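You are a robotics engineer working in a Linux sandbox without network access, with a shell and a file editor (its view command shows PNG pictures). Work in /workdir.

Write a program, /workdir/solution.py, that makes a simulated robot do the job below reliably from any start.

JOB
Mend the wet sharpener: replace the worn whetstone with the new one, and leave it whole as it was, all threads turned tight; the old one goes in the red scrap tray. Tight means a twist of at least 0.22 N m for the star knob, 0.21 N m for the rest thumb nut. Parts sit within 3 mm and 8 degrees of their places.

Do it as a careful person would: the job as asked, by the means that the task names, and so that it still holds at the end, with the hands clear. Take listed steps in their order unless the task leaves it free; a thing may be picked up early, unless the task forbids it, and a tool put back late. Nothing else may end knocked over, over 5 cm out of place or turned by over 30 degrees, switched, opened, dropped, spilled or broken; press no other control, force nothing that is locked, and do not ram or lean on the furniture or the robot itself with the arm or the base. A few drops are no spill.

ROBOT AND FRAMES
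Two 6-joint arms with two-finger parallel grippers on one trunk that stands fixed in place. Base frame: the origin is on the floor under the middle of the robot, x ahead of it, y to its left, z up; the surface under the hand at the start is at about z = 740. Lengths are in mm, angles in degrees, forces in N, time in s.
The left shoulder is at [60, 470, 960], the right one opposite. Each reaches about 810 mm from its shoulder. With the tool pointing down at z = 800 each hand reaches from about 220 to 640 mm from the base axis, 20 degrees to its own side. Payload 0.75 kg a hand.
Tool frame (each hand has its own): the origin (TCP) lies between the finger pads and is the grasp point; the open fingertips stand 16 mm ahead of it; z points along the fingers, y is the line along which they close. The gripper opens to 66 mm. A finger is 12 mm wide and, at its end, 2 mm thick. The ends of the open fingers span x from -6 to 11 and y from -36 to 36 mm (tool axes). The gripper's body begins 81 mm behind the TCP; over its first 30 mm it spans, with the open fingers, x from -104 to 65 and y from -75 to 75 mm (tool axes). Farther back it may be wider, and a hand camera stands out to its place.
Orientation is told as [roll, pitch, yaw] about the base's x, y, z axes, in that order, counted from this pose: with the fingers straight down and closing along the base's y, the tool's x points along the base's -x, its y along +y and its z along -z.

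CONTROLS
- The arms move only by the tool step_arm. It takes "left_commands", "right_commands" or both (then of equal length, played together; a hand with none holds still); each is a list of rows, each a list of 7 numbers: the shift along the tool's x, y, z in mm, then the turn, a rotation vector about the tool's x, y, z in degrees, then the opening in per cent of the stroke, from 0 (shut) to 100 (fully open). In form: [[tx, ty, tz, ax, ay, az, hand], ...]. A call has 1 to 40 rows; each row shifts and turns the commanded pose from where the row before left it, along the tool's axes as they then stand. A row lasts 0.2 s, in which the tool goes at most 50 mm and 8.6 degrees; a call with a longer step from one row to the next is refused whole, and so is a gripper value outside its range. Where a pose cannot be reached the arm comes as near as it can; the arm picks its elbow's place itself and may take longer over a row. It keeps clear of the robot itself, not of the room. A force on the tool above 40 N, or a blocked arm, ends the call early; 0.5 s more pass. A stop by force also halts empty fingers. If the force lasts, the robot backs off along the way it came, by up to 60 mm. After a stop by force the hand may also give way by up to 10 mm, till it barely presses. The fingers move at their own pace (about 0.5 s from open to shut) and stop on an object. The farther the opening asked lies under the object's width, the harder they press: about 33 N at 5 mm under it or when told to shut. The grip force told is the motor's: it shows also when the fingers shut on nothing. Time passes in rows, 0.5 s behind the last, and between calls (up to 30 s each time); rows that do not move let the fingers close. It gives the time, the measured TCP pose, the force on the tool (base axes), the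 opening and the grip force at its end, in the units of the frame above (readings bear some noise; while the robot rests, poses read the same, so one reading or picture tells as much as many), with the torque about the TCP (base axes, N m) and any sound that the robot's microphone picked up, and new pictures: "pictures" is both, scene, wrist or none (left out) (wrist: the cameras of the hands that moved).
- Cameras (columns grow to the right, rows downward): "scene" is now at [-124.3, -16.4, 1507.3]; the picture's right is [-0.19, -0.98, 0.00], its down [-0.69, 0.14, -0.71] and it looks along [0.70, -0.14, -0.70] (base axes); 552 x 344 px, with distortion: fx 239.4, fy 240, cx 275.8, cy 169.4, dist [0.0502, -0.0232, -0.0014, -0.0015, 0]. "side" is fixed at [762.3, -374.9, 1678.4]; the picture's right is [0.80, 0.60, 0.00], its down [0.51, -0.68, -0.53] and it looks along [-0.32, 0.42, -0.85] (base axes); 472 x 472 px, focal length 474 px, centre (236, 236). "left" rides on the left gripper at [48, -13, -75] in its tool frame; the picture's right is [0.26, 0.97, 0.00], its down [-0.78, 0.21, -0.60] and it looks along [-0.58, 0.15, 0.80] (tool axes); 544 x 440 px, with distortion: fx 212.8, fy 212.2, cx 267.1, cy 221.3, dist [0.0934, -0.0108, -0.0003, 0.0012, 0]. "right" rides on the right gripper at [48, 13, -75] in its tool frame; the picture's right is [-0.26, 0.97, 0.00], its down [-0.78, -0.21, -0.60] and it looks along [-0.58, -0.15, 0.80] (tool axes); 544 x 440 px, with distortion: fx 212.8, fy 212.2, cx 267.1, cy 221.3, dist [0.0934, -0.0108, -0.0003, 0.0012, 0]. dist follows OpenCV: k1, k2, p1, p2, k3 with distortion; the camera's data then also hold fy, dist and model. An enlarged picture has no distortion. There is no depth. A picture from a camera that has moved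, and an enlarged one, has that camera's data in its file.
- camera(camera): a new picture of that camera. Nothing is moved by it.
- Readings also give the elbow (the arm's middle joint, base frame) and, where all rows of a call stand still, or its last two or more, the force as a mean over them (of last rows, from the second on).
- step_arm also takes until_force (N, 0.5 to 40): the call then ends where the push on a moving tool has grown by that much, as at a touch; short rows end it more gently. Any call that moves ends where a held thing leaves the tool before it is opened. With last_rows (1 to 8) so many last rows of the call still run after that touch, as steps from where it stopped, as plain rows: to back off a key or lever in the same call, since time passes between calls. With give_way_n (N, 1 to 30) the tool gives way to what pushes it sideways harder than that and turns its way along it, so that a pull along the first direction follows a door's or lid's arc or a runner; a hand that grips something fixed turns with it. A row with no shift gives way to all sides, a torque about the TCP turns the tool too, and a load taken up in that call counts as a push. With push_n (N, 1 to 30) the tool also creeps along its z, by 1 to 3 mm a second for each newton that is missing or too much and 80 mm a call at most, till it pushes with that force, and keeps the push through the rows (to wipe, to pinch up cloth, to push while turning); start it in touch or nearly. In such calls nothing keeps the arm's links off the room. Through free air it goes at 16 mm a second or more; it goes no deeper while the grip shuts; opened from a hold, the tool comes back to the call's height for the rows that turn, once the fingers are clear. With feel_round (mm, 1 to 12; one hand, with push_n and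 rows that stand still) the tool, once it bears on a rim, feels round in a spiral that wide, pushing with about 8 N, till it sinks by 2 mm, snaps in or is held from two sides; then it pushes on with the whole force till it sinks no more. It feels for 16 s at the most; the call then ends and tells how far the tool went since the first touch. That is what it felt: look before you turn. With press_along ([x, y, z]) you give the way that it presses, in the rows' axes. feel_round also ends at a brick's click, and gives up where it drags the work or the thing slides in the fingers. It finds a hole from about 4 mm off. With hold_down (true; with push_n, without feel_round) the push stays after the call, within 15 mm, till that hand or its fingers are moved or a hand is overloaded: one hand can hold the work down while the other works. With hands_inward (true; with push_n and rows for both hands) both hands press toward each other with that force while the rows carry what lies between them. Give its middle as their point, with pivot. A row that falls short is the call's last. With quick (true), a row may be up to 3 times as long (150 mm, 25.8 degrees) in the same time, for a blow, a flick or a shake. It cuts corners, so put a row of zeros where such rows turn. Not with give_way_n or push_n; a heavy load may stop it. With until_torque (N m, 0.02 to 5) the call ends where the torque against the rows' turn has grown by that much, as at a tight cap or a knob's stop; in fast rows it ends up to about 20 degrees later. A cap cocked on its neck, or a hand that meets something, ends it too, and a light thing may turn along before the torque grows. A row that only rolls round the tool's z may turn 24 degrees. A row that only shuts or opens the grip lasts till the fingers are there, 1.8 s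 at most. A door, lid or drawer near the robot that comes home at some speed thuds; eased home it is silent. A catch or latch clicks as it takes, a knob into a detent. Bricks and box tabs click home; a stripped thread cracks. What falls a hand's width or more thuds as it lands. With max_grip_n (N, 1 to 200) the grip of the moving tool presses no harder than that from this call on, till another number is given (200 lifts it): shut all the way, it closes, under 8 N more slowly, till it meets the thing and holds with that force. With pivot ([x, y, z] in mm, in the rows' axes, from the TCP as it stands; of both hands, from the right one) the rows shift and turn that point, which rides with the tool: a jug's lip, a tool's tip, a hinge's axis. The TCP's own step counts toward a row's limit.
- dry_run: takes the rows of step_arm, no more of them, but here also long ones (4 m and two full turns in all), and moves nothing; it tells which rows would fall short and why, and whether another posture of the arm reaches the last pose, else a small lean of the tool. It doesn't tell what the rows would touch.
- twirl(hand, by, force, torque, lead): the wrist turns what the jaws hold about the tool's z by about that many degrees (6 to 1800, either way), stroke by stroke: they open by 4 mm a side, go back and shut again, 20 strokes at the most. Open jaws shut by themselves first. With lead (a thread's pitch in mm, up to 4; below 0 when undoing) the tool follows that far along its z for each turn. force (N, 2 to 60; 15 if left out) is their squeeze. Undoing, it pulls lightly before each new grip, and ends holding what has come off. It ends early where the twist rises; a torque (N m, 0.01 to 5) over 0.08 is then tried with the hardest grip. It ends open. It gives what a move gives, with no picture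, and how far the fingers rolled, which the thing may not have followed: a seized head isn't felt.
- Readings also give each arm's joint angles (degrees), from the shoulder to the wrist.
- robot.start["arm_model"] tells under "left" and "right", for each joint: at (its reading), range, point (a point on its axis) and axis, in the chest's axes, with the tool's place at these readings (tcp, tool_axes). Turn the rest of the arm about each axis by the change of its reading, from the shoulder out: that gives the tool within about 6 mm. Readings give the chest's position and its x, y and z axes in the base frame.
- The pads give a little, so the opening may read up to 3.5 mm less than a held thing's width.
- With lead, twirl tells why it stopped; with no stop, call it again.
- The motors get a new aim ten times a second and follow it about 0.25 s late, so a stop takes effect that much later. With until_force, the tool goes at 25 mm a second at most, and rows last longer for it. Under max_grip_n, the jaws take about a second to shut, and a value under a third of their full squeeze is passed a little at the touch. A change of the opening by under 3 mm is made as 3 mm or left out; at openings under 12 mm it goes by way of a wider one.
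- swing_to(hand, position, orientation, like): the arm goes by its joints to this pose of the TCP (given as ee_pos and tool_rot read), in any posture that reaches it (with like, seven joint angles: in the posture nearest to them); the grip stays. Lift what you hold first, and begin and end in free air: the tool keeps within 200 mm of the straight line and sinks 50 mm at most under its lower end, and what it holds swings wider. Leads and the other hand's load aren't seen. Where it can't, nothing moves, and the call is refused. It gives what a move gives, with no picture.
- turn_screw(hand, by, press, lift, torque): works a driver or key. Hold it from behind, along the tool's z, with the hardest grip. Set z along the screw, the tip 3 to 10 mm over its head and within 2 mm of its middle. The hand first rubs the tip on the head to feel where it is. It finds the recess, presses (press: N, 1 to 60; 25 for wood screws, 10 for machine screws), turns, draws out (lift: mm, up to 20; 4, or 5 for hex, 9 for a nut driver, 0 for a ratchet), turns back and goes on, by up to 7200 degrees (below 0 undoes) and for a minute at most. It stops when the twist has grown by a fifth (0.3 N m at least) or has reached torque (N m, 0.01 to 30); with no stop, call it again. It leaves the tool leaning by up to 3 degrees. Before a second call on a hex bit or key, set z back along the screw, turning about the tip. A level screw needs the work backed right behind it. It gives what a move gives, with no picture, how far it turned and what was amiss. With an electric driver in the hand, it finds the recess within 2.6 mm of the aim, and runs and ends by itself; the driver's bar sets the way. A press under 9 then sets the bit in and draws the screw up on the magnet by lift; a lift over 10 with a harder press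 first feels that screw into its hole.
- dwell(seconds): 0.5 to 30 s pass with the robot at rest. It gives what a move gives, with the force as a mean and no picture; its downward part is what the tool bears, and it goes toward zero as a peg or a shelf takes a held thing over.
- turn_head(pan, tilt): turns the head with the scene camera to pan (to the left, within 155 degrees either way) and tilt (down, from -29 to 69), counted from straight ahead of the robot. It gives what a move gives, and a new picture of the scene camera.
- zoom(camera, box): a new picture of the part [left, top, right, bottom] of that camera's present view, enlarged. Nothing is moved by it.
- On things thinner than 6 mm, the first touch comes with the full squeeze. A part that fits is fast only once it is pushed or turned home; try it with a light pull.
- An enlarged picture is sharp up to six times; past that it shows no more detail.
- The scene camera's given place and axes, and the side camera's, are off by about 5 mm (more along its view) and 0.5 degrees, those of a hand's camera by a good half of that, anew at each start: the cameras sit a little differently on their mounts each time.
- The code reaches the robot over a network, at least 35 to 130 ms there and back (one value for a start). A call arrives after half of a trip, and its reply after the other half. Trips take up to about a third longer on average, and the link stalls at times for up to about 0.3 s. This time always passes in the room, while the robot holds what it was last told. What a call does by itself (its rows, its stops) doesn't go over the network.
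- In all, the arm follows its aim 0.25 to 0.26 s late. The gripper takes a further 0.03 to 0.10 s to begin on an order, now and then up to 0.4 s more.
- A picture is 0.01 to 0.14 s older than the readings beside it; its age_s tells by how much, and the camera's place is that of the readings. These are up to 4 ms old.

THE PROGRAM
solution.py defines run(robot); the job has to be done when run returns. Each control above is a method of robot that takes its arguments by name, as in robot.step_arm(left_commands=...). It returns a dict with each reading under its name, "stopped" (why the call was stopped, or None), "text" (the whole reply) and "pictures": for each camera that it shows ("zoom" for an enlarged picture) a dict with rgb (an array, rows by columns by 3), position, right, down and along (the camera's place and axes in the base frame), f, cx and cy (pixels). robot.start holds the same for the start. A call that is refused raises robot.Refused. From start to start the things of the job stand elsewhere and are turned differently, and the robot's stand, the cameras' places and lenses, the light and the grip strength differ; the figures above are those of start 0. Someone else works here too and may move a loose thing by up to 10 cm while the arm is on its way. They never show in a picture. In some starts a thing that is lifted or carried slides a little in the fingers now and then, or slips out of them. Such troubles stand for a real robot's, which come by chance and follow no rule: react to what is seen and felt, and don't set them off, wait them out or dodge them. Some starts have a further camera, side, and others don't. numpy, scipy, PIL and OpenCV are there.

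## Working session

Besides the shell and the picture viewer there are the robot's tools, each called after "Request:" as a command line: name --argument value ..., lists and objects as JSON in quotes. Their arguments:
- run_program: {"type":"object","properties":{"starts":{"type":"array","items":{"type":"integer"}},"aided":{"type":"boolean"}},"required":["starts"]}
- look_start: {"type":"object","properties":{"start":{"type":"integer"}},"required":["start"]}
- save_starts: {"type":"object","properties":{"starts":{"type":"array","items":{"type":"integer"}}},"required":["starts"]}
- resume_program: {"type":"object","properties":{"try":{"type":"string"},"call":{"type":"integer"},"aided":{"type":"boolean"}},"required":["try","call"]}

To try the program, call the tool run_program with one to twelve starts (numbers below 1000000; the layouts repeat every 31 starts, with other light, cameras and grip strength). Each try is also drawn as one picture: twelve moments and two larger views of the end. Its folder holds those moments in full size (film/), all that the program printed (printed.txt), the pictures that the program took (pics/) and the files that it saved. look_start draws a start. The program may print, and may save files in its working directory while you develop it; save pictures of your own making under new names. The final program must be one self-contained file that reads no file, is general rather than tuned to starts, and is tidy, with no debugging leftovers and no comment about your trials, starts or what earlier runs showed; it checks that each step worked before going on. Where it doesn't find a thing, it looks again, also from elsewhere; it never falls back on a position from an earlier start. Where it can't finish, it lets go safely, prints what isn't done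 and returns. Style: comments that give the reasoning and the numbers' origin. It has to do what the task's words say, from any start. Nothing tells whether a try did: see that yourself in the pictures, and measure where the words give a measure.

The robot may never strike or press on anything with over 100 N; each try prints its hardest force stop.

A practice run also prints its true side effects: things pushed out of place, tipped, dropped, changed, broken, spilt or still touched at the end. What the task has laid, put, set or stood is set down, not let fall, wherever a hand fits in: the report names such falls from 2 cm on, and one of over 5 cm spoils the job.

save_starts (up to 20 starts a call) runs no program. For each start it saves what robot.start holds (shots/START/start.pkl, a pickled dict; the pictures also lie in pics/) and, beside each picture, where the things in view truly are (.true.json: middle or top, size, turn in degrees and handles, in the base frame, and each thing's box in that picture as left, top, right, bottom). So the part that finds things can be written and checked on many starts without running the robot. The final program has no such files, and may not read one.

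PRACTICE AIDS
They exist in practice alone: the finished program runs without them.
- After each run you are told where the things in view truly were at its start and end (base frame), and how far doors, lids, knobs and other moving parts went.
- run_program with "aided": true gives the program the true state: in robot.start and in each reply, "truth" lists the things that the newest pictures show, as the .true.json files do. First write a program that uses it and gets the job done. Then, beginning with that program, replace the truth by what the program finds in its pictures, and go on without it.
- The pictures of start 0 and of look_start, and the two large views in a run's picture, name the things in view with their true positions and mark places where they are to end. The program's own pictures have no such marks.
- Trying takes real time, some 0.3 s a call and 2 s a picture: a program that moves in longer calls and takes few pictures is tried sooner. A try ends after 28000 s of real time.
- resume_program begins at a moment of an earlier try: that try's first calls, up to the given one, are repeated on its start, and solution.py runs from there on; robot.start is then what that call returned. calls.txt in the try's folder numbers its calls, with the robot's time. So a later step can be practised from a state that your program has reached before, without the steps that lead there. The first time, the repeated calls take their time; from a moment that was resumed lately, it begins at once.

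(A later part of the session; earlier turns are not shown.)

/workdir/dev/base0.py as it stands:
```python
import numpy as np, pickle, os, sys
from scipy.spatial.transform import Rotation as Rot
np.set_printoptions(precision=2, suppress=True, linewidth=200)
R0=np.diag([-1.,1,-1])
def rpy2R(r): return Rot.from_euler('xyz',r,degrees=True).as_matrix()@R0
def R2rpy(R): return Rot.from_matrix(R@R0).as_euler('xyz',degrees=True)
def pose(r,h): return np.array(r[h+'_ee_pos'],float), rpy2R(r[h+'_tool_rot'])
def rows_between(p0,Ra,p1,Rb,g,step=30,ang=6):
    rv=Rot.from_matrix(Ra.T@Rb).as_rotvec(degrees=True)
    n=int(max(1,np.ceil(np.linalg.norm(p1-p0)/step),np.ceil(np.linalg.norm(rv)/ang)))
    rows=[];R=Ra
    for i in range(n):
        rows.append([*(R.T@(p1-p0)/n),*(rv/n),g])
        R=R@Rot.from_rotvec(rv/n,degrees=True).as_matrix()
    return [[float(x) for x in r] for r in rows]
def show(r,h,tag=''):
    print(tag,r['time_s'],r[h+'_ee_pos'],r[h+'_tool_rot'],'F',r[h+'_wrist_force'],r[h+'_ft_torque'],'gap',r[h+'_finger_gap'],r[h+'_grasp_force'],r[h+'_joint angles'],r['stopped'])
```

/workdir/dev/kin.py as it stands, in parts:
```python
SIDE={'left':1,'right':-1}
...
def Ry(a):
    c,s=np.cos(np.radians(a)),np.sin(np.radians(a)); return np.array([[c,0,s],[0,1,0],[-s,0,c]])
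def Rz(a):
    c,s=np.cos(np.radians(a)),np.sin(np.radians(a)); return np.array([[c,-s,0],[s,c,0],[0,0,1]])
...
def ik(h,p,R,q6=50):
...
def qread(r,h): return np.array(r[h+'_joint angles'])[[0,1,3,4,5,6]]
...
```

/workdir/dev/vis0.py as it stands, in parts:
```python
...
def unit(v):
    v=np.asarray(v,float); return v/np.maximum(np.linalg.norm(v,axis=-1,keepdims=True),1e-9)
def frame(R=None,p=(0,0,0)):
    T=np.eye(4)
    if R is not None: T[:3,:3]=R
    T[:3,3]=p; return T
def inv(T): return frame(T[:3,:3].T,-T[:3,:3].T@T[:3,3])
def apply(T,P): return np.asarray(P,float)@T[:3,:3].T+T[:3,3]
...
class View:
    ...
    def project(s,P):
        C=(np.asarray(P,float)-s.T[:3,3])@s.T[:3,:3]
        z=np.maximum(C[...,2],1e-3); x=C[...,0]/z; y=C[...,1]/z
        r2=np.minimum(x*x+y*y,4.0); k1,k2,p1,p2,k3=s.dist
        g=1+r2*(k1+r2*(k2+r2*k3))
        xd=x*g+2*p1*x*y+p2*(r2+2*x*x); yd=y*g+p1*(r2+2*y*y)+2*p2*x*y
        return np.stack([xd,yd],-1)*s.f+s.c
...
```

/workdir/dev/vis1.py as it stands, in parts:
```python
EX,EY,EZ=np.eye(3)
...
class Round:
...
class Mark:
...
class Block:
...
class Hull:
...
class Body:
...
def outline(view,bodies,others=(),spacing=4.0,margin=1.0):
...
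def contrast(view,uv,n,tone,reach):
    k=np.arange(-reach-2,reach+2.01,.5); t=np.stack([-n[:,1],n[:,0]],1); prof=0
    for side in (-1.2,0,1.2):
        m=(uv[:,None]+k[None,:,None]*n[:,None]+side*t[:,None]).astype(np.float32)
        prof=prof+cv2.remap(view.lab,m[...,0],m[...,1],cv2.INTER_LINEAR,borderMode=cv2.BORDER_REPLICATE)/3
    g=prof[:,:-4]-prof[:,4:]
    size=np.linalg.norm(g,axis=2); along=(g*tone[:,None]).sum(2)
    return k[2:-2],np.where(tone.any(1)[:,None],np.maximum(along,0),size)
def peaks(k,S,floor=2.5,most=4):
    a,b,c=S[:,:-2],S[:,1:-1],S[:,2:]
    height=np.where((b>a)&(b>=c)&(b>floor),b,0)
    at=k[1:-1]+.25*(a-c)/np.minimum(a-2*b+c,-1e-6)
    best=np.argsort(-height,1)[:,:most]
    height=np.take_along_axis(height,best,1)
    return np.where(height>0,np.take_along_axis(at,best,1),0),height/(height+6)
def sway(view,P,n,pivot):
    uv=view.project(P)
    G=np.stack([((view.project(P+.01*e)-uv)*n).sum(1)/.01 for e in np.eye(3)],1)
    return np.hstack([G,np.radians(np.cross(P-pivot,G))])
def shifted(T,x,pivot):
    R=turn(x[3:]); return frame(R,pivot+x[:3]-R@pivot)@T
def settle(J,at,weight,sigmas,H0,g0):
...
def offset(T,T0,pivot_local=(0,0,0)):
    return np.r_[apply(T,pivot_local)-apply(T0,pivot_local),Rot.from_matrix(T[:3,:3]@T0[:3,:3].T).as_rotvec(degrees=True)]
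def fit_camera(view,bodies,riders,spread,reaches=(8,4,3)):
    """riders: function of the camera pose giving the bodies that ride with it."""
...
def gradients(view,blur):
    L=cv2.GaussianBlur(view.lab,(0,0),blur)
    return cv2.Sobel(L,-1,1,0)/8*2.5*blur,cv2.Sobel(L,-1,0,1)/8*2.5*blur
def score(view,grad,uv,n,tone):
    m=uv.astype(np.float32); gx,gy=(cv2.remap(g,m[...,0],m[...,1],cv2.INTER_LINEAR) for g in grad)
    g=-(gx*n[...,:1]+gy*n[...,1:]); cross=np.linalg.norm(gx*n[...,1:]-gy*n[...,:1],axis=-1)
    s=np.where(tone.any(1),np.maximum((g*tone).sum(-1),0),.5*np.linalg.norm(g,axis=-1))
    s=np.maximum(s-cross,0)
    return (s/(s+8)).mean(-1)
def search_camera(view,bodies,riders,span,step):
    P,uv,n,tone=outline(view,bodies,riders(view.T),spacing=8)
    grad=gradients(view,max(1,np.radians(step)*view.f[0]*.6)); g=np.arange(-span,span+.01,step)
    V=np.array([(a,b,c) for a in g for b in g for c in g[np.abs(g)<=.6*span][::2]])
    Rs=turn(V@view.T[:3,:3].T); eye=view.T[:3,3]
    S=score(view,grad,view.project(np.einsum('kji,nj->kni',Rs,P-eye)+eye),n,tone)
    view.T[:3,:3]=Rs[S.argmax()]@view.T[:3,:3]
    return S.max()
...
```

View /workdir/v/a.png

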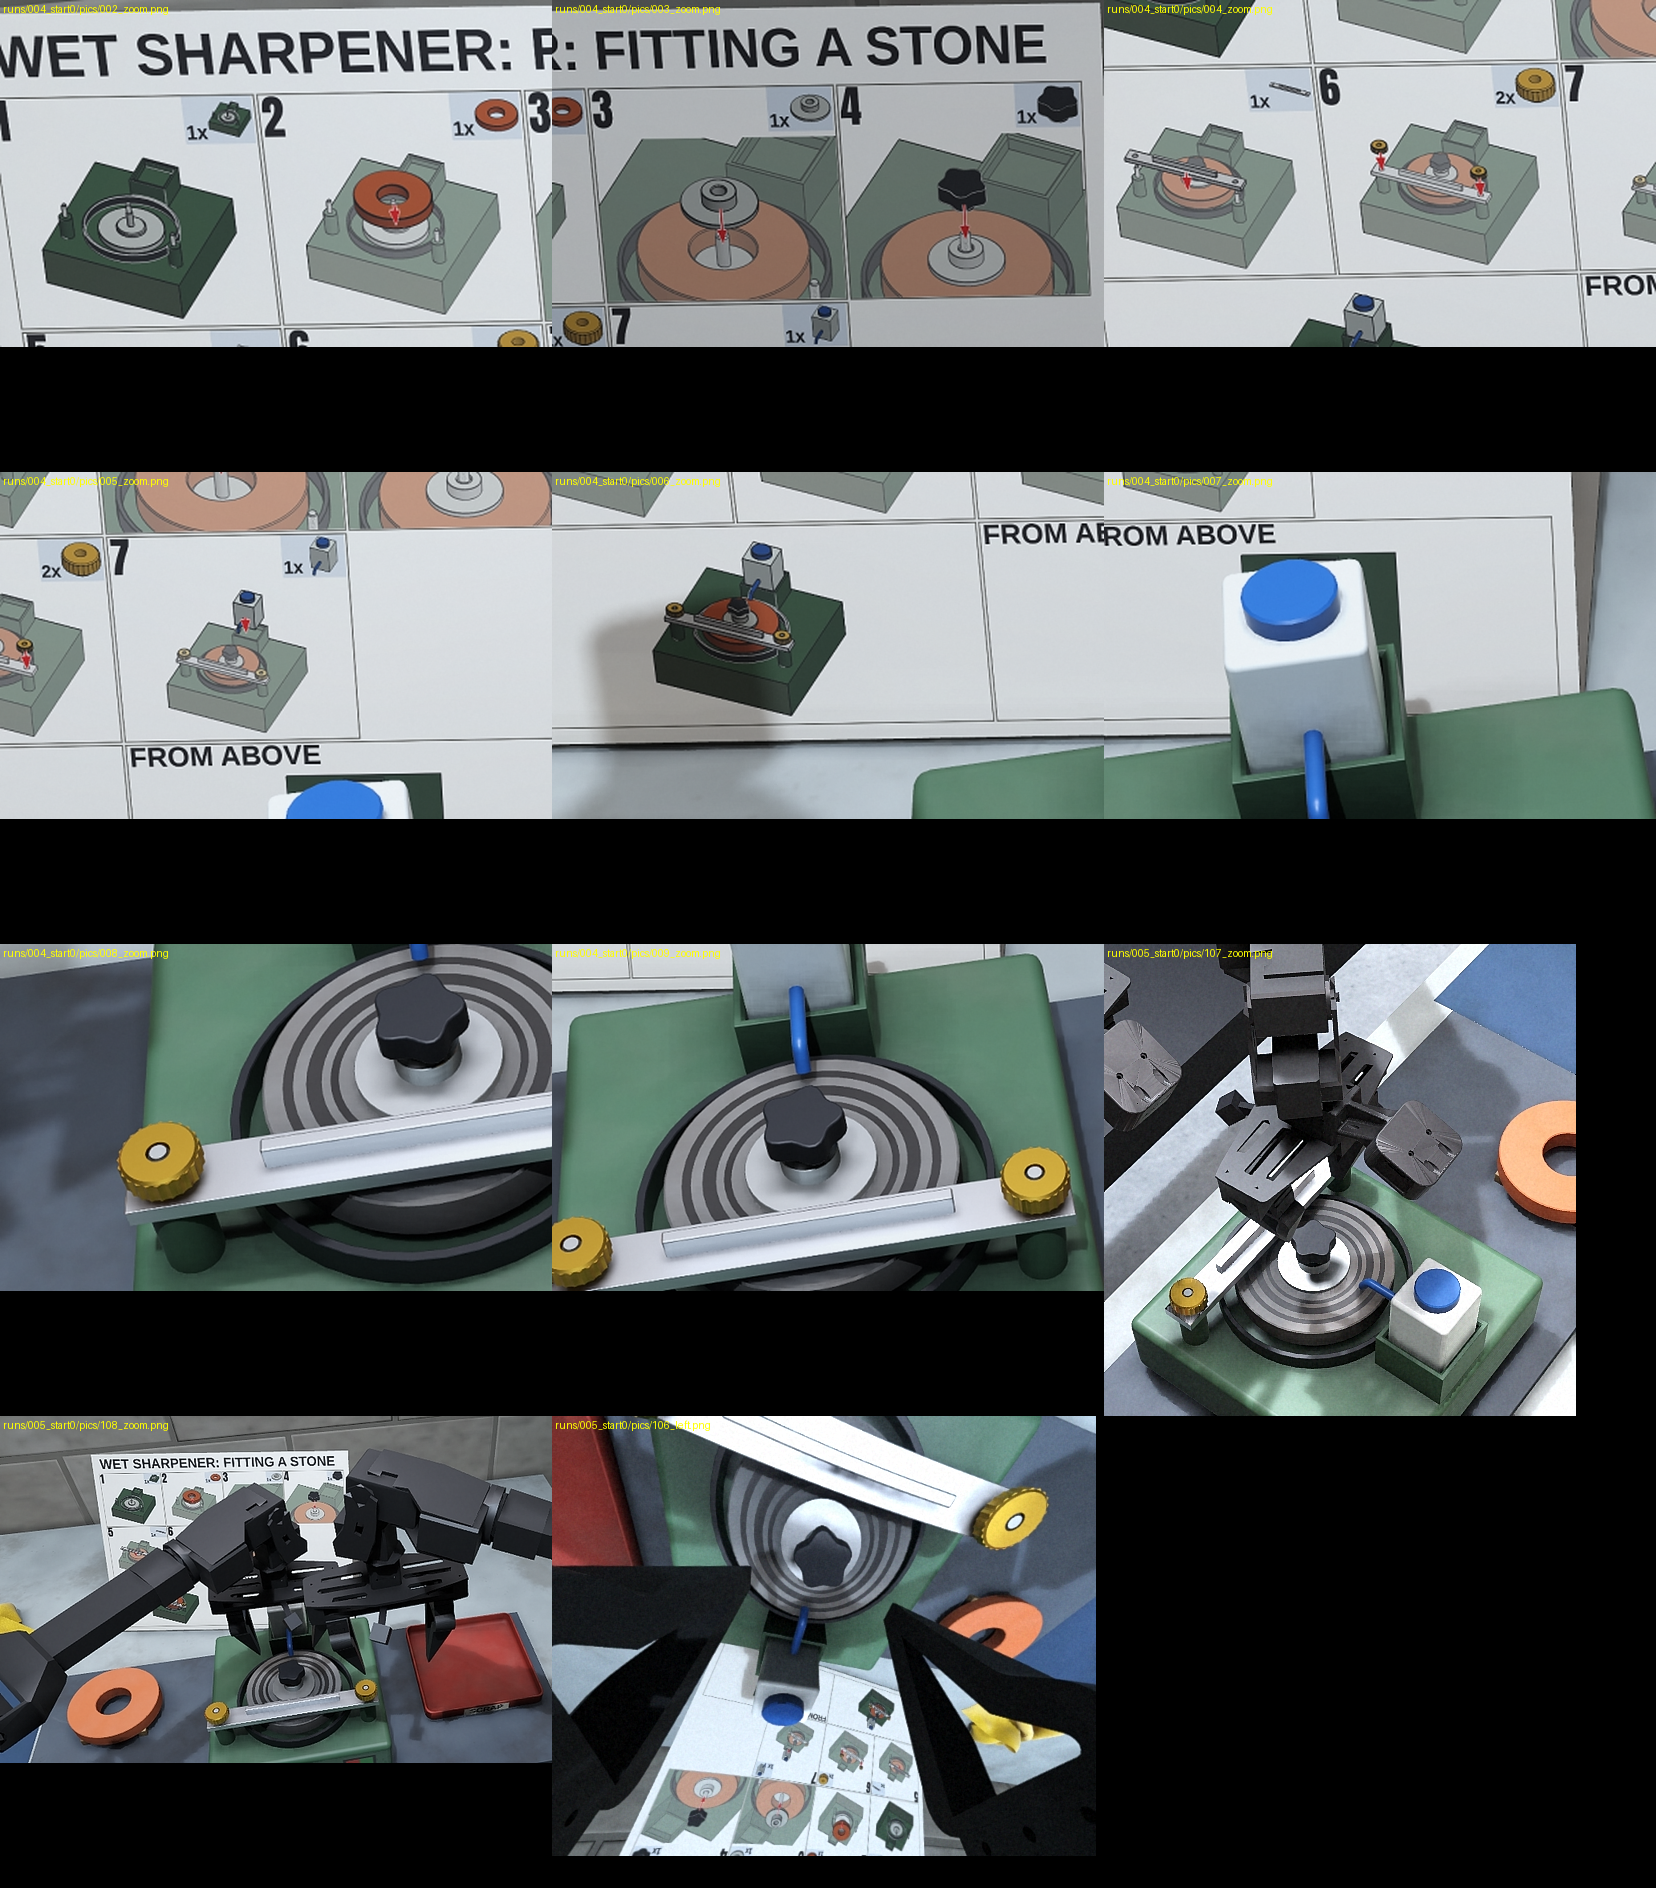

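```bash
cd /workdir; cat > dev/arm1.py <<'E'
# ---------------- model
NUT_AT=[(-47,95),(-47,-95)]
def machine_shapes():
    sh=[Block((-100,149.5),(-120,120),(4,76),8,GREEN,'top side'),Round(80,76,91,bore=75.5,tone=BLACK,show='far side foot'),
        Block((83,145),(-31,31),(76,114.6),show='top side crease'),Block((-120,180),(-390,390),(-12,0),tone=DARK,show='top'),Round(5,85,133,show='')]
    for at in NUT_AT: sh+=[Round(11,76,113,at,tone=DARK,show='side'),Round(4,113,136,at,show=''),Mark(2.75,137,BRIGHT,at)]
    return sh
def nut_shapes(): return [Round(13.4,0,16,bore=4.5,tone=BRASS,show='far side'),Mark(4.5,16,DARK)]
def knob_shapes(): return [Round(15,7,21,show=''),Round(9,0,7,show='')]
def flange_shapes(): return [Round(28.8,0,4,tone=BRIGHT,show='far'),Round(12,4,14,bore=6,show='')]
def rest_shapes(): return [Block((-12.7,12.7),(-109.6,109.6),(0,8),tone=BRIGHT,show='top foot'),Block((-3,3),(-60,60),(8,19.5),show='top crease')]
def feeder_shapes(): return [Block((-25,25),(-25,25),(0,64.2),4,show='top side'),Round(16.5,64.2,72.3,tone=BLUE,show='far side foot'),Block((-69,-25),(-3.5,3.5),(12,32),show='')]
def worn_shapes(): return [Round(64.7,0,20,bore=25,show='top')]+[Mark(r,20,t) for r,t in zip((35.4,38.5,42,47.9,53,56.9),(BRIGHT,DARK)*3)]
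def new_shapes(): return [Round(64.7,0,20,bore=25,tone=ORANGE,show='top side foot bore floor')]
def tray_shapes(): return [Block((-93,93),(-93,93),(0,22),3.7,RED,'top')]
def at(x,y,z,yaw=0): return frame(Rz(yaw),(x,y,z))
def finger_shapes(gap):
    sh=[]
    for s in (-1,1):
        V=lambda x,y,z:np.array([x,s*(gap/2+y),z])
        A,B,A1,B1=V(7.9,-.2,15.2),V(-1.5,-.2,15.2),V(7.9,2.85,15.2),V(-1.5,2.85,15.2)
        A2,B2,C,C2=V(21.3,4.3,-31.7),V(-18,4.3,-31.7),V(17.6,22.6,-31.7),V(-18,22.6,-31.7)
        sh.append(Hull([A,B,A1,B1,A2,B2,C,C2],[(A,B),(B,B2),(A1,A1+.6*(C-A1))]))
    return sh
def finger_cover(gap):
    return [Hull([(x,s*(gap/2+y),z) for x,y,z in [(8,-.2,15.2),(-2,-.2,15.2),(8,3,15.2),(-2,3,15.2),(27,3,-45),(27,24,-45),(-25,3,-55),(-25,28,-55),(20,3,-80),(20,28,-80),(-20,3,-80),(-20,28,-80)]]) for s in (-1,1)]
def fit_body(view,body,others,spread,reaches=(8,4,3),about=(0,0,0)):
    T0=body.T.copy(); H0=np.diag(1/np.square(spread)) if np.ndim(spread)==1 else np.linalg.inv(spread)
    for reach in reaches:
        P,uv,n,tone=outline(view,[body],others,margin=.5)
        if len(P)<6: return 0,0,H0
        a,w=peaks(*contrast(view,uv,n,tone,reach)); piv=apply(body.T,about)
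        x,H,hit=settle(sway(view,P,n,piv),a,w,np.geomspace(reach/2,.7,7),H0,-H0@offset(body.T,T0,about))
        body.T=shifted(body.T,x,piv)
    return hit.mean(),hit.sum(),H
def search_shift(view,body,others,grid,blur):
    P,uv,n,tone=outline(view,[body],others,spacing=5)
    S=score(view,gradients(view,blur),view.project(P+grid[:,None]),n,tone)
    body.T=frame(None,grid[S.argmax()])@body.T
    return S.max()
def lattice(*axes): return np.stack(np.meshgrid(*axes,indexing='ij'),-1).reshape(-1,len(axes))
# ---------------- arm
REACH=596
LOG=[]
def say(*a): print(*[np.round(x,2) if isinstance(x,(np.ndarray,float)) else x for x in a],flush=True)
class Arm:
    def __init__(s,job,h):
        s.job,s.h=job,h; s.x=np.zeros(18); s.grip=100; s.held=None; s.known=False
        s.P=np.diag(np.square([1,1,1,2,2,2, 3,3,3,.5,.5,.5, 8,8,8,.3,.3,1.]))
        r=job.last; s.mount=inv(s.read())@View(r['pictures'][h]).T
    def read(s): return frame(*pose(s.job.last,s.h)[::-1])
    def fk(s,q): return frame(*fk(s.h,q)[::-1])
    def base(s,x): return shifted(s.job.base,x[12:],np.zeros(3))
    def tool(s,x=None):
        x=s.x if x is None else x; q=qread(s.job.last,s.h)
        return s.base(x)@s.fk(q+x[:6])@inv(s.fk(q))@s.read()
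    def eye(s,x): return shifted(s.mount,x[6:12],s.mount[:3,3])
    def camera(s,x): return s.tool(x)@s.eye(x)
    def joints(s,T):
        B=inv(s.base(s.x))@T; return ik(s.h,B[:3,3],B[:3,:3])-s.x[:6]
    def shoulder(s): return apply(s.base(s.x),(60,470*SIDE[s.h],960))
    def stretch(s,T): return np.linalg.norm(apply(T,(0,0,-L3))-s.shoulder())
    def gap(s): return s.job.last[s.h+'_finger_gap']
    def slope(s,predict):
        T=predict(s.x); return np.array([offset(predict(s.x+e),T)/.01 for e in .01*np.eye(18)]).T
    def learn(s,predict,T,C):
        x0=s.x.copy()
        for _ in range(2):
            J=s.slope(predict); K=s.P@J.T@np.linalg.inv(J@s.P@J.T+C)
            s.x=x0+K@(offset(T,predict(s.x))+J@(s.x-x0))
        s.P=s.P-K@J@s.P
    def rows(s,path,step=30,ang=6):
        T=s.tool(); A=s.fk(s.joints(T)); rows=[]
        for G in path:
            B=s.fk(s.joints(G)); rows+=rows_between(A[:3,3],A[:3,:3],B[:3,3],B[:3,:3],s.grip,step,ang); A=B
        return rows
    def send(s,rows,**kw):
        for i in range(0,len(rows),40): r=s.job.do('step_arm',**{s.h+'_commands':rows[i:i+40]},**kw)
        return r
    def go(s,*path,step=30,ang=6,**kw): return s.send(s.rows(path,step,ang),**kw)
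    def servo(s,G,side=1.,up=1.5,ang=.8,tries=8,about=(0,0,0)):
        for i in range(tries):
            e=offset(G,s.tool(),about)
            if np.hypot(*e[:2])<side and abs(e[2])<up and np.linalg.norm(e[3:])<ang: break
            s.go(G,step=10)
        e=offset(G,s.tool(),about); say('  servo',i,e); return e
    def jaws(s,gap,**kw):
        s.grip=float(np.clip(gap/.66,0,100)); return s.send([[0]*6+[s.grip]],**kw)
    def see_fingers(s,pic):
        v=View(pic); v.T=s.eye(s.x); f=Body(finger_shapes(s.gap())); g=np.arange(-9,9.1,1.5)
        search_shift(v,f,[],lattice(g,g,g),1.5); v.T=inv(f.T)@v.T; f.T=np.eye(4)
        q,n,H=fit_camera(v,[f],lambda T:[],(3,3,3,.02,.02,.02),(4,3))
        say('  fingers',q,n,offset(v.T,s.mount))
        # the tips fix the camera's place only together with its aim
        tip=lambda x:frame(None,apply(inv(s.eye(x)),(3,0,0)))
        if q>.5: s.learn(tip,frame(None,apply(inv(v.T),(3,0,0))),np.diag(np.square([.2,.2,.3,1,1,1])))
    def look(s,skip=()):
        job=s.job; pic=job.do('camera',camera=s.h)['pictures'][s.h]; v=View(pic)
        if not s.known: s.see_fingers(pic)
        s.P=s.P+np.diag(np.square([.03]*6+[0]*6+[.15]*3+[0]*3))
        v.T=s.camera(s.x); T0=v.T.copy(); cover=finger_cover(s.gap()); E=inv(s.eye(s.x))
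        def riders(T): return [Body(cover,T@E)]+([Body(s.held.shapes,T@E@s.inhand)] if s.held else [])
        bodies=[job.machine]+[b for b in job.parts.values() if b is not s.held and b not in skip]
        if not s.known: search_camera(v,bodies,riders,7,1)
        sd=np.array([8,8,8,2,2,2.]) if not s.known else np.array([3,3,3,1,1,1.])
        q,n,H=fit_camera(v,bodies,riders,sd,(8,4,3) if not s.known else (6,3))
        if q>.4: s.learn(s.camera,v.T,np.linalg.inv(H)+np.diag(np.square([.15]*3+[.04]*3))); s.known=True
        say('  look',job.calls,q,n,'innov',offset(v.T,T0),'left',offset(v.T,s.camera(s.x)))
        s.riders=riders(v.T); s.bodies=bodies
        LOG.append(dict(call=job.calls,h=s.h,pic=pic,T=v.T.copy(),tool=v.T@E,gap=s.gap(),truth=job.last.get('truth'),parts={k:b.T.copy() for k,b in job.parts.items()},held=s.held and s.held.name,inhand=s.held and s.inhand))
        return v
    def lean(s,G,about=(0,0,0),reach=REACH):
        p=apply(G,about); axis=unit(np.cross(EZ,s.shoulder()-p))
        for a in np.arange(0,60,.5):
            T=shifted(G,np.r_[0,0,0,axis*a],p)
            if s.stretch(T)<reach: break
        return T
def down(p,yaw=0,pitch=0): return frame(Rz(yaw)@Ry(-pitch)@R0,p)
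def up(T,dz): return frame(None,(0,0,dz))@T
class Job:
    def __init__(s,robot,spindle):
        s.robot=robot; s.last=robot.start; s.calls=0; s.base=inv(at(*spindle))
        s.machine=Body(machine_shapes()); s.parts={}
        for name,sh,T in (('feeder',feeder_shapes(),at(114,0,103)),('nutL',nut_shapes(),at(-47,95,121)),('nutR',nut_shapes(),at(-47,-95,121)),('rest',rest_shapes(),at(-47,0,113)),('knob',knob_shapes(),at(0,0,119)),
                          ('flange',flange_shapes(),at(0,0,105)),('worn',worn_shapes(),at(0,0,85)),('new',new_shapes(),at(85,275,12)),('tray',tray_shapes(),at(70,-275,0))):
            b=s.parts[name]=Body(sh,T); b.home=T.copy(); b.name=name
        s.arms={h:Arm(s,h) for h in SIDE}
    def do(s,name,**kw):
        s.last=r=getattr(s.robot,name)(**kw); s.calls+=1
        if r['stopped']: say('  STOPPED',s.calls,r['stopped'])
        return r
    def tell(s,h):
        r=s.last; t=[l for l in r['text'].split('\n') if not l.startswith(('left_','right_','chest','head','time_s','truth'))]
        say('  TEXT',s.calls,' | '.join(t)[:600],'F',r[h+'_wrist_force'],r[h+'_ft_torque'],'gap',r[h+'_finger_gap'],r[h+'_grasp_force'],'tool',offset(s.arms[h].tool(),frame(R0)))
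    def truth(s,*names):
        r=s.do('camera',camera='side')
        for t in r['truth']:
            if any(n in t['name'] for n in names) and 'centre' in t: say('  TRUE',t['name'],apply(s.base,t['centre']),t['yaw'],t['tilt'],np.array(t['foot_top_z'])-752)
    def save(s,tag):
        robot,s.robot=s.robot,None
        open(f'/workdir/dev/state_{tag}.pkl','wb').write(pickle.dumps(dict(calls=s.calls,base=s.base,parts={k:b.T for k,b in s.parts.items()},arms={h:dict(x=a.x,P=a.P,grip=a.grip,known=a.known,mount=a.mount,held=a.held and a.held.name,inhand=getattr(a,'inhand',None)) for h,a in s.arms.items()})))
        s.robot=robot; say('SAVED',tag,s.calls); pickle.dump(LOG,open('log.pkl','wb'))
def load(robot,tag):
    d=pickle.load(open(f'/workdir/dev/state_{tag}.pkl','rb'))
    robot.start.setdefault('pictures',{}); robot.start['pictures']=pickle.load(open('/workdir/shots/0/start.pkl','rb'))['pictures']
    j=Job(robot,(0,0,0)); j.base=d['base']; j.calls=d['calls']
    for k,T in d['parts'].items(): j.parts[k].T=T
    for h,a in d['arms'].items():
        j.arms[h].__dict__.update(a); j.arms[h].held=j.parts.get(a['held'])
    return j
E
cat > mk.sh <<'E'
#!/bin/bash
cat dev/base0.py dev/kin.py dev/vis0.py dev/vis1.py dev/arm1.py "$@" > solution.py
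E
chmod +x mk.sh
cat > dev/e1.py <<'E'
def run(robot):
    K=[t['centre'] for t in robot.start['truth'] if t['name']=='star knob'][0]
    j=Job(robot,(K[0],K[1],752)); a=j.arms['left']; b=j.arms['right']; P=j.parts
    b.go(b.lean(down((-120,-320,280))))
    a.go(a.lean(down((-30,40,260)))); a.look()
    a.go(a.lean(down((-30,60,220),-30))); a.look()
    # feeder
    G=down((114,0,154),0,20); say('stretch',a.stretch(G),a.stretch(up(G,30)))
    a.go(G@frame(None,(0,0,-45))); a.look()
    a.go(G); a.servo(G); a.look()
    a.jaws(0); j.tell('left'); a.held=P['feeder']; a.inhand=inv(a.tool())@a.held.T
    a.go(up(G,40),step=5); j.tell('left'); a.look(); j.truth('feeder')
    D=at(-10,165,0)@inv(a.inhand)
    a.go(up(G,60),up(D,170),up(D,15)); a.servo(up(D,8),2,2); a.look(); a.go(up(D,-3),step=2); j.tell('left')
    a.held.T=a.tool()@a.inhand; a.held.T[2,3]=0; a.held=None; a.jaws(66); a.go(D@frame(None,(0,0,-50)),up(D,170)); j.truth('feeder')
    # nut
    G=down((-47,95,133),20)
    a.jaws(45); a.go(up(G,70),up(G,25)); a.look(); a.go(G,step=10); a.servo(G); a.look()
    j.save('nut')
    for i in range(3):
        r=j.do('twirl',hand='left',by=-360,lead=-1.25,force=30,torque=.6); j.tell('left'); j.truth('nut')
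    a.look(); j.save('nut2')
E
./mk.sh dev/e1.py
```

```text
(no output)
```

Request:
run_program --starts '[0]' --aided true

```text
start 0: the program crashed; ended at 4 s after 3 calls; force stops 0; side effects: none; picture: runs/009_start0/film.png
truly, at the start (base frame, mm): new whetstone middle [500.0, 325.0, 774.0], turned -90.0 degrees; stone flange middle [415.0, 50.0, 864.0], turned -90.0 degrees; tool rest middle [368.0, 50.0, 874.0], turned -90.0 degrees; drip feeder middle [507.0, 50.0, 891.0], turned -90.0 degrees; star knob middle [415.0, 50.0, 881.0], turned -90.0 degrees; rest thumb nut middle [368.0, 145.0, 881.0], turned -90.0 degrees; rest thumb nut middle [368.0, -45.0, 881.0], turned -90.0 degrees; worn whetstone middle [415.0, 50.0, 847.0], turned -90.0 degrees; red scrap tray top [485.0, -225.0, 756.0], turned 90.0 degrees; wet sharpener middle [440.0, 50.0, 820.0], turned -90.0 degrees; sharpener board middle [445.0, 50.0, 752.0], turned -90.0 degrees; red scrap tray middle [485.0, -225.0, 763.0], turned -90.0 degrees
truly, at the end (base frame, mm): new whetstone middle [500.0, 325.0, 774.0], turned -90.0 degrees; stone flange middle [415.0, 50.0, 864.0], turned -90.0 degrees; tool rest middle [368.0, 50.0, 874.0], turned -90.0 degrees; drip feeder middle [507.0, 50.0, 891.0], turned -90.0 degrees; star knob middle [415.0, 50.0, 881.0], turned -90.0 degrees; rest thumb nut middle [368.0, 145.0, 881.0], turned -90.0 degrees; rest thumb nut middle [368.0, -45.0, 881.0], turned -90.0 degrees; worn whetstone middle [415.0, 50.0, 847.0], turned -90.0 degrees; red scrap tray top [485.0, -225.0, 756.0], turned 90.0 degrees; wet sharpener middle [440.0, 50.0, 820.0], turned -90.0 degrees; sharpener board middle [445.0, 50.0, 752.0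], turned -90.0 degrees; red scrap tray middle [485.0, -225.0, 763.0], turned -90.0 degrees; sharpener leaflet middle [751.0, 140.0, 873.0], turned -100.0 degrees
Traceback (most recent call last):
  File "solution.py", line 427, in run
    a.go(a.lean(down((-30,40,260)))); a.look()
                                      ~~~~~~^^
  File "solution.py", line 371, in look
    if not s.known: s.see_fingers(pic)
                    ~~~~~~~~~~~~~^^^^^
  File "solution.py", line 362, in see_fingers
    v=View(pic); v.T=s.eye(s.x); f=Body(finger_shapes(s.gap())); g=np.arange(-9,9.1,1.5)
                                                      ~~~~~^^
  File "solution.py", line 335, in gap
    def gap(s): return s.job.last[s.h+'_finger_gap']
                       ~~~~~~~~~~^^^^^^^^^^^^^^^^^^^
KeyError: 'left_finger_gap'
```

```bash
cd /workdir; python - <<'E'
s=open('dev/arm1.py').read()
s=s.replace("pic=job.do('camera',camera=s.h)['pictures'][s.h]","pic=s.send([[0]*6+[s.grip]],pictures='wrist')['pictures'][s.h]")
s=s.replace("s.last=r=getattr(s.robot,name)(**kw); s.calls+=1","r=getattr(s.robot,name)(**kw); s.last={**s.last,**r}; s.calls+=1")
open('dev/arm1.py','w').write(s)
E
./mk.sh dev/e1.py
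```

```text
(no output)
```

Request:
run_program --starts '[0]' --aided true

```text
start 0: the program ran to its end; ended at 99 s after 55 calls; force stops 4, the hardest at 43 N; side effects: none; picture: runs/010_start0/film.png
truly, at the start (base frame, mm): new whetstone middle [500.0, 325.0, 774.0], turned -90.0 degrees; stone flange middle [415.0, 50.0, 864.0], turned -90.0 degrees; tool rest middle [368.0, 50.0, 874.0], turned -90.0 degrees; drip feeder middle [507.0, 50.0, 891.0], turned -90.0 degrees; star knob middle [415.0, 50.0, 881.0], turned -90.0 degrees; rest thumb nut middle [368.0, 145.0, 881.0], turned -90.0 degrees; rest thumb nut middle [368.0, -45.0, 881.0], turned -90.0 degrees; worn whetstone middle [415.0, 50.0, 847.0], turned -90.0 degrees; red scrap tray top [485.0, -225.0, 756.0], turned 90.0 degrees; wet sharpener middle [440.0, 50.0, 820.0], turned -90.0 degrees; sharpener board middle [445.0, 50.0, 752.0], turned -90.0 degrees; red scrap tray middle [485.0, -225.0, 763.0], turned -90.0 degrees
truly, at the end (base frame, mm): new whetstone middle [500.0, 325.0, 774.0], turned -90.0 degrees; stone flange middle [415.0, 50.0, 864.0], turned -90.0 degrees; tool rest middle [368.0, 50.0, 874.0], turned -90.0 degrees; drip feeder middle [389.0, 210.0, 788.0], turned -92.0 degrees; star knob middle [415.0, 50.0, 881.0], turned -90.0 degrees; rest thumb nut middle [368.0, 145.0, 882.0], turned 82.0 degrees; rest thumb nut middle [368.0, -45.0, 881.0], turned -89.0 degrees; worn whetstone middle [415.0, 50.0, 847.0], turned -90.0 degrees; red scrap tray top [485.0, -225.0, 756.0], turned 90.0 degrees; wet sharpener middle [440.0, 50.0, 820.0], turned -90.0 degrees; sharpener board middle [445.0, 50.0, 752.0], turned -90.0 degrees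; red scrap tray middle [485.0, -225.0, 763.0], turned -90.0 degrees; sharpener leaflet middle [751.0, 140.0, 873.0], turned -100.0 degrees

  servo 7 [ -3.89   4.74 -10.96   1.27   1.29  -0.05]
  look 31 0.63 42 innov [ 0.69 -0.57 -1.44 -0.53 -0.51  0.41] left [-0.14 -0.36 -0.97 -0.51 -0.48  0.3 ]
  STOPPED 32 stopped in row 11 (left hand): the force on the tool passed its limit at 41 N (the readings are from after the stop); the commanded pose is now the measured one
  TEXT 32 left joints allow a turn about the tool's z of: [230.0, -110.0] | stops so far: 3, the hardest at 42 N | stopped in row 11 (left hand): the force on the tool passed its limit at 41 N (the readings are from after the stop); the commanded pose is now the measured one F [-3.2, 1.9, 5.8] [-0.53, 0.01, -0.4] gap 48.9 33.2 tool [ -3.66 159.29  72.88  -1.99 -21.9    0.06]
  TRUE drip feeder [-26. 160.  36.] -92.0 0 [ 0. 73.]
  look 38 0.87 485 innov [-0.09  0.31  0.12 -0.05  0.01 -0.03] left [-0.01  0.11  0.02 -0.03  0.01 -0.01]
  STOPPED 47 stopped in row 1 (left hand): the force on the tool passed its limit at 43 N (the readings are from after the stop); the commanded pose is now the measured one
  servo 7 [-2.02 -0.71 -4.04  0.29  0.25 -0.1 ]
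  look 48 0.87 425 innov [-0.12  0.31  0.14 -0.06  0.01  0.02] left [-0.07  0.13  0.07 -0.05 -0.    0.  ]
SAVED nut 48
  STOPPED 49 the grip shut on nothing
  TEXT 49 stops so far: 4, the hardest at 43 N | fingers rolled: -163.0 | strokes: 3 | stopped: the grip shut on nothing F [0.7, 1.8, 3.3] [0.04, 0.02, -0.01] gap 0.0 25.3 tool [-60.97 113.47 133.57   1.05   0.32 -54.18]
  TRUE rest thumb nut [-47.  95. 130.] 84.0 0 [122. 138.]
  TRUE rest thumb nut [-47. -95. 129.] -89.0 0 [121. 137.]
  STOPPED 51 the jaws are shut, and hold nothing
  TEXT 51 stops so far: 4, the hardest at 43 N | fingers rolled: 0.0 | strokes: 0 | stopped: the jaws are shut, and hold nothing F [-0.2, 1.3, 2.0] [0.04, 0.02, -0.01] gap 0.0 25.6 tool [-61.07 113.47 133.46   1.05   0.32 -54.18]
  TRUE rest thumb nut [-47.  95. 130.] 84.0 0 [122. 138.]
  TRUE rest thumb nut [-47. -95. 129.] -89.0 0 [121. 137.]
  STOPPED 53 the jaws are shut, and hold nothing
  TEXT 53 stops so far: 4, the hardest at 43 N | fingers rolled: 0.0 | strokes: 0 | stopped: the jaws are shut, and hold nothing F [0.4, 0.9, 2.0] [-0.01, 0.02, -0.03] gap 0.0 25.0 tool [-61.16 113.37 133.26   1.05   0.32 -54.18]
  TRUE rest thumb nut [-47.  95. 130.] 84.0 0 [122. 138.]
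  TRUE rest thumb nut [-47. -95. 129.] -89.0 0 [121. 137.]
  look 55 0.82 593 innov [-0.06  0.16 -0.17  0.14  0.03 -0.01] left [-0.02  0.02 -0.02  0.02 -0.   -0.01]
SAVED nut2 55
```

```bash
cd /workdir; head -30 runs/010_start0/printed.txt | cut -c1-400; sed -n 1,50p runs/010_start0/calls.txt | cut -c1-160
```

```text
  fingers 0.98 102 [-3.16 -0.92 -0.52  0.    0.   -0.  ]
  look 3 0.9 812 innov [-2.43 -6.5  -3.58  1.27 -2.5   1.67] left [-0.03 -0.04 -0.01  0.01 -0.01  0.  ]
  look 5 0.94 856 innov [ 0.53  0.37  0.61  0.28  0.15 -0.07] left [ 0.06  0.04  0.09  0.01  0.01 -0.01]
stretch 596.57 603.9
  look 7 0.89 347 innov [ 0.26 -1.71  0.49 -0.17  0.11  0.01] left [ 0.15 -0.05  0.    0.    0.04  0.02]
  servo 7 [-1.05  0.43 -3.98  0.29  0.33  0.01]
  look 17 0.81 330 innov [-0.12 -0.17 -0.27  0.09 -0.02  0.08] left [-0.05 -0.08 -0.06  0.04 -0.03  0.04]
  TEXT 18 left joints allow a turn about the tool's z of: [220.0, -130.0] F [-0.6, 0.5, 3.3] [0.02, 0.12, 0.05] gap 48.9 33.2 tool [115.01  -0.52 157.26  -0.26 -20.26  -0.03]
  TEXT 19 left joints allow a turn about the tool's z of: [210.0, -130.0] F [-3.6, 3.3, -1.2] [-0.02, -0.05, -0.04] gap 48.9 33.1 tool [112.89   1.83 187.67   0.27 -19.87   0.22]
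  look 20 0.94 203 innov [ 0.09  0.33  1.01 -0.13  0.08  0.01] left [ 0.09  0.25  0.52 -0.09  0.09 -0.02]
  TRUE drip feeder [ 90.   2. 170.] -90.0 1 [133. 207.]
  STOPPED 25 stopped in row 2 (left hand): the force on the tool passed its limit at 41 N (the readings are from after the stop); the commanded pose is now the measured one
  STOPPED 29 stopped in row 2 (left hand): the force on the tool passed its limit at 42 N (the readings are from after the stop); the commanded pose is now the measured one
  servo 7 [ -3.89   4.74 -10.96   1.27   1.29  -0.05]
  look 31 0.63 42 innov [ 0.69 -0.57 -1.44 -0.53 -0.51  0.41] left [-0.14 -0.36 -0.97 -0.51 -0.48  0.3 ]
  STOPPED 32 stopped in row 11 (left hand): the force on the tool passed its limit at 41 N (the readings are from after the stop); the commanded pose is now the measured one
  TEXT 32 left joints allow a turn about the tool's z of: [230.0, -110.0] | stops so far: 3, the hardest at 42 N | stopped in row 11 (left hand): the force on the tool passed its limit at 41 N (the readings are from after the stop); the commanded pose is now the measured one F [-3.2, 1.9, 5.8] [-0.53, 0.01, -0.4] gap 48.9 33.2 tool [ -3.66 159.29  72.88  -1.99 -21.9    0.06]
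  TRUE drip feeder [-26. 160.  36.] -92.0 0 [ 0. 73.]
  look 38 0.87 485 innov [-0.09  0.31  0.12 -0.05  0.01 -0.03] left [-0.01  0.11  0.02 -0.03  0.01 -0.01]
  STOPPED 47 stopped in row 1 (left hand): the force on the tool passed its limit at 43 N (the readings are from after the stop); the commanded pose is now the measured one
  servo 7 [-2.02 -0.71 -4.04  0.29  0.25 -0.1 ]
  look 48 0.87 425 innov [-0.12  0.31  0.14 -0.06  0.01  0.02] left [-0.07  0.13  0.07 -0.05 -0.    0.  ]
SAVED nut 48
  STOPPED 49 the grip shut on nothing
  TEXT 49 stops so far: 4, the hardest at 43 N | fingers rolled: -163.0 | strokes: 3 | stopped: the grip shut on nothing F [0.7, 1.8, 3.3] [0.04, 0.02, -0.01] gap 0.0 25.3 tool [-60.97 113.47 133.57   1.05   0.32 -54.18]
  TRUE rest thumb nut [-47.  95. 130.] 84.0 0 [122. 138.]
  TRUE rest thumb nut [-47. -95. 129.] -89.0 0 [121. 137.]
  STOPPED 51 the jaws are shut, and hold nothing
  TEXT 51 stops so far: 4, the hardest at 43 N | fingers rolled: 0.0 | strokes: 0 | stopped: the jaws are shut, and hold nothing F [-0.2, 1.3, 2.0] [0.04, 0.02, -0.01] gap 0.0 25.6 tool [-61.07 113.47 133.46   1.05   0.32 -54.18]
  TRUE rest thumb nut [-47.  95. 130.] 84.0 0 [122. 138.]
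1 2.1 s step_arm
2 3.9 s step_arm
3 4.7 s step_arm
4 7.0 s step_arm
5 7.8 s step_arm
6 9.6 s step_arm
7 10.4 s step_arm
8 11.5 s step_arm
9 12.3 s step_arm
10 13.3 s step_arm
11 14.1 s step_arm
12 14.9 s step_arm
13 15.8 s step_arm
14 16.6 s step_arm
15 17.4 s step_arm
16 18.2 s step_arm
17 19.0 s step_arm
18 20.6 s step_arm
19 22.8 s step_arm
20 23.6 s step_arm
21 23.8 s camera
22 27.4 s step_arm
23 28.4 s step_arm
24 29.4 s step_arm
25 30.7 s step_arm
26 31.7 s step_arm
27 32.7 s step_arm
28 33.7 s step_arm
29 34.9 s step_arm
30 35.9 s step_arm
31 36.7 s step_arm
32 39.4 s step_arm
33 40.8 s step_arm
34 42.9 s step_arm
35 43.0 s camera
36 44.1 s step_arm
37 46.1 s step_arm
38 46.9 s step_arm
39 48.4 s step_arm
40 49.2 s step_arm
41 50.0 s step_arm
42 50.8 s step_arm
43 51.6 s step_arm
44 52.4 s step_arm
45 53.2 s step_arm
46 54.0 s step_arm
47 55.1 s step_arm
48 56.0 s step_arm
49 93.7 s twirl
50 93.8 s camera
```

View /workdir/runs/010_start0/film.png

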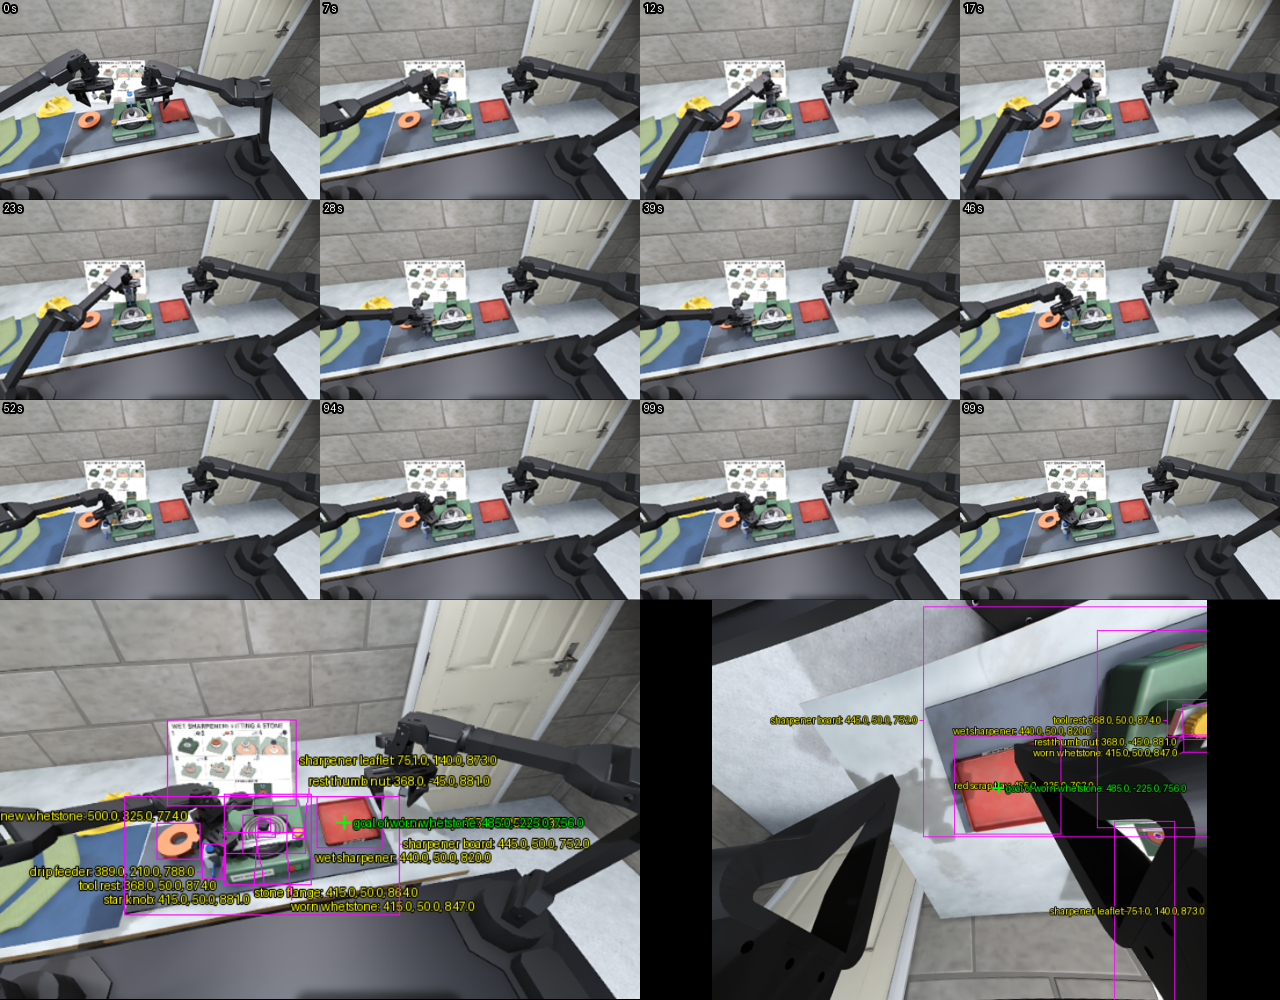

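```bash
cd /workdir; python - <<'E'
s=open('dev/arm1.py').read()
s=s.replace("            s.go(G,step=10)\n","            r=s.go(G,step=10)\n            if VERB: say('     ',e,qread(r,s.h)-s.joints(G),r[s.h+'_wrist_force'],'short' in r['text'])\n")
s=s.replace("LOG=[]","LOG=[]; VERB=0")
open('dev/arm1.py','w').write(s)
E
cat > dev/e1.py <<'E'
def run(robot):
    global VERB
    K=[t['centre'] for t in robot.start['truth'] if t['name']=='star knob'][0]
    j=Job(robot,(K[0],K[1],752)); a=j.arms['left']; b=j.arms['right']; P=j.parts
    b.go(b.lean(down((-120,-320,280))))
    a.go(a.lean(down((-30,40,260)))); a.look()
    a.go(a.lean(down((-30,60,220),-30))); a.look()
    # feeder
    VERB=1
    G=down((114,0,154),0,25); say('stretch',a.stretch(G),a.stretch(up(G,30)))
    a.go(G@frame(None,(0,0,-45))); a.look()
    a.go(G); a.servo(G); a.look()
    a.jaws(0); j.tell('left'); a.held=P['feeder']; a.inhand=inv(a.tool())@a.held.T
    a.go(up(G,40),step=5); j.tell('left'); a.look(); j.truth('feeder')
    D=at(-30,340,0)@inv(a.inhand)
    a.go(up(G,60),up(D,170),up(D,25)); a.servo(up(D,12),2,2); a.look(); a.go(up(D,-3),step=2); j.tell('left')
    a.held.T=a.tool()@a.inhand; a.held.T[2,3]=0; a.held=None; a.jaws(66); a.go(D@frame(None,(0,0,-50)),up(D,170)); j.truth('feeder')
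    # nut
    G=down((-47,95,140),20)
    a.jaws(45); a.go(up(G,70),up(G,25)); a.look(); a.go(G,step=10); a.servo(G); a.look()
    j.save('nut')
    for i in range(3):
        r=j.do('twirl',hand='left',by=-360,lead=-1.25,force=30,torque=.6); j.tell('left'); j.truth('nut')
    a.look(); j.save('nut2')
E
./mk.sh dev/e1.py
```

```text
(no output)
```

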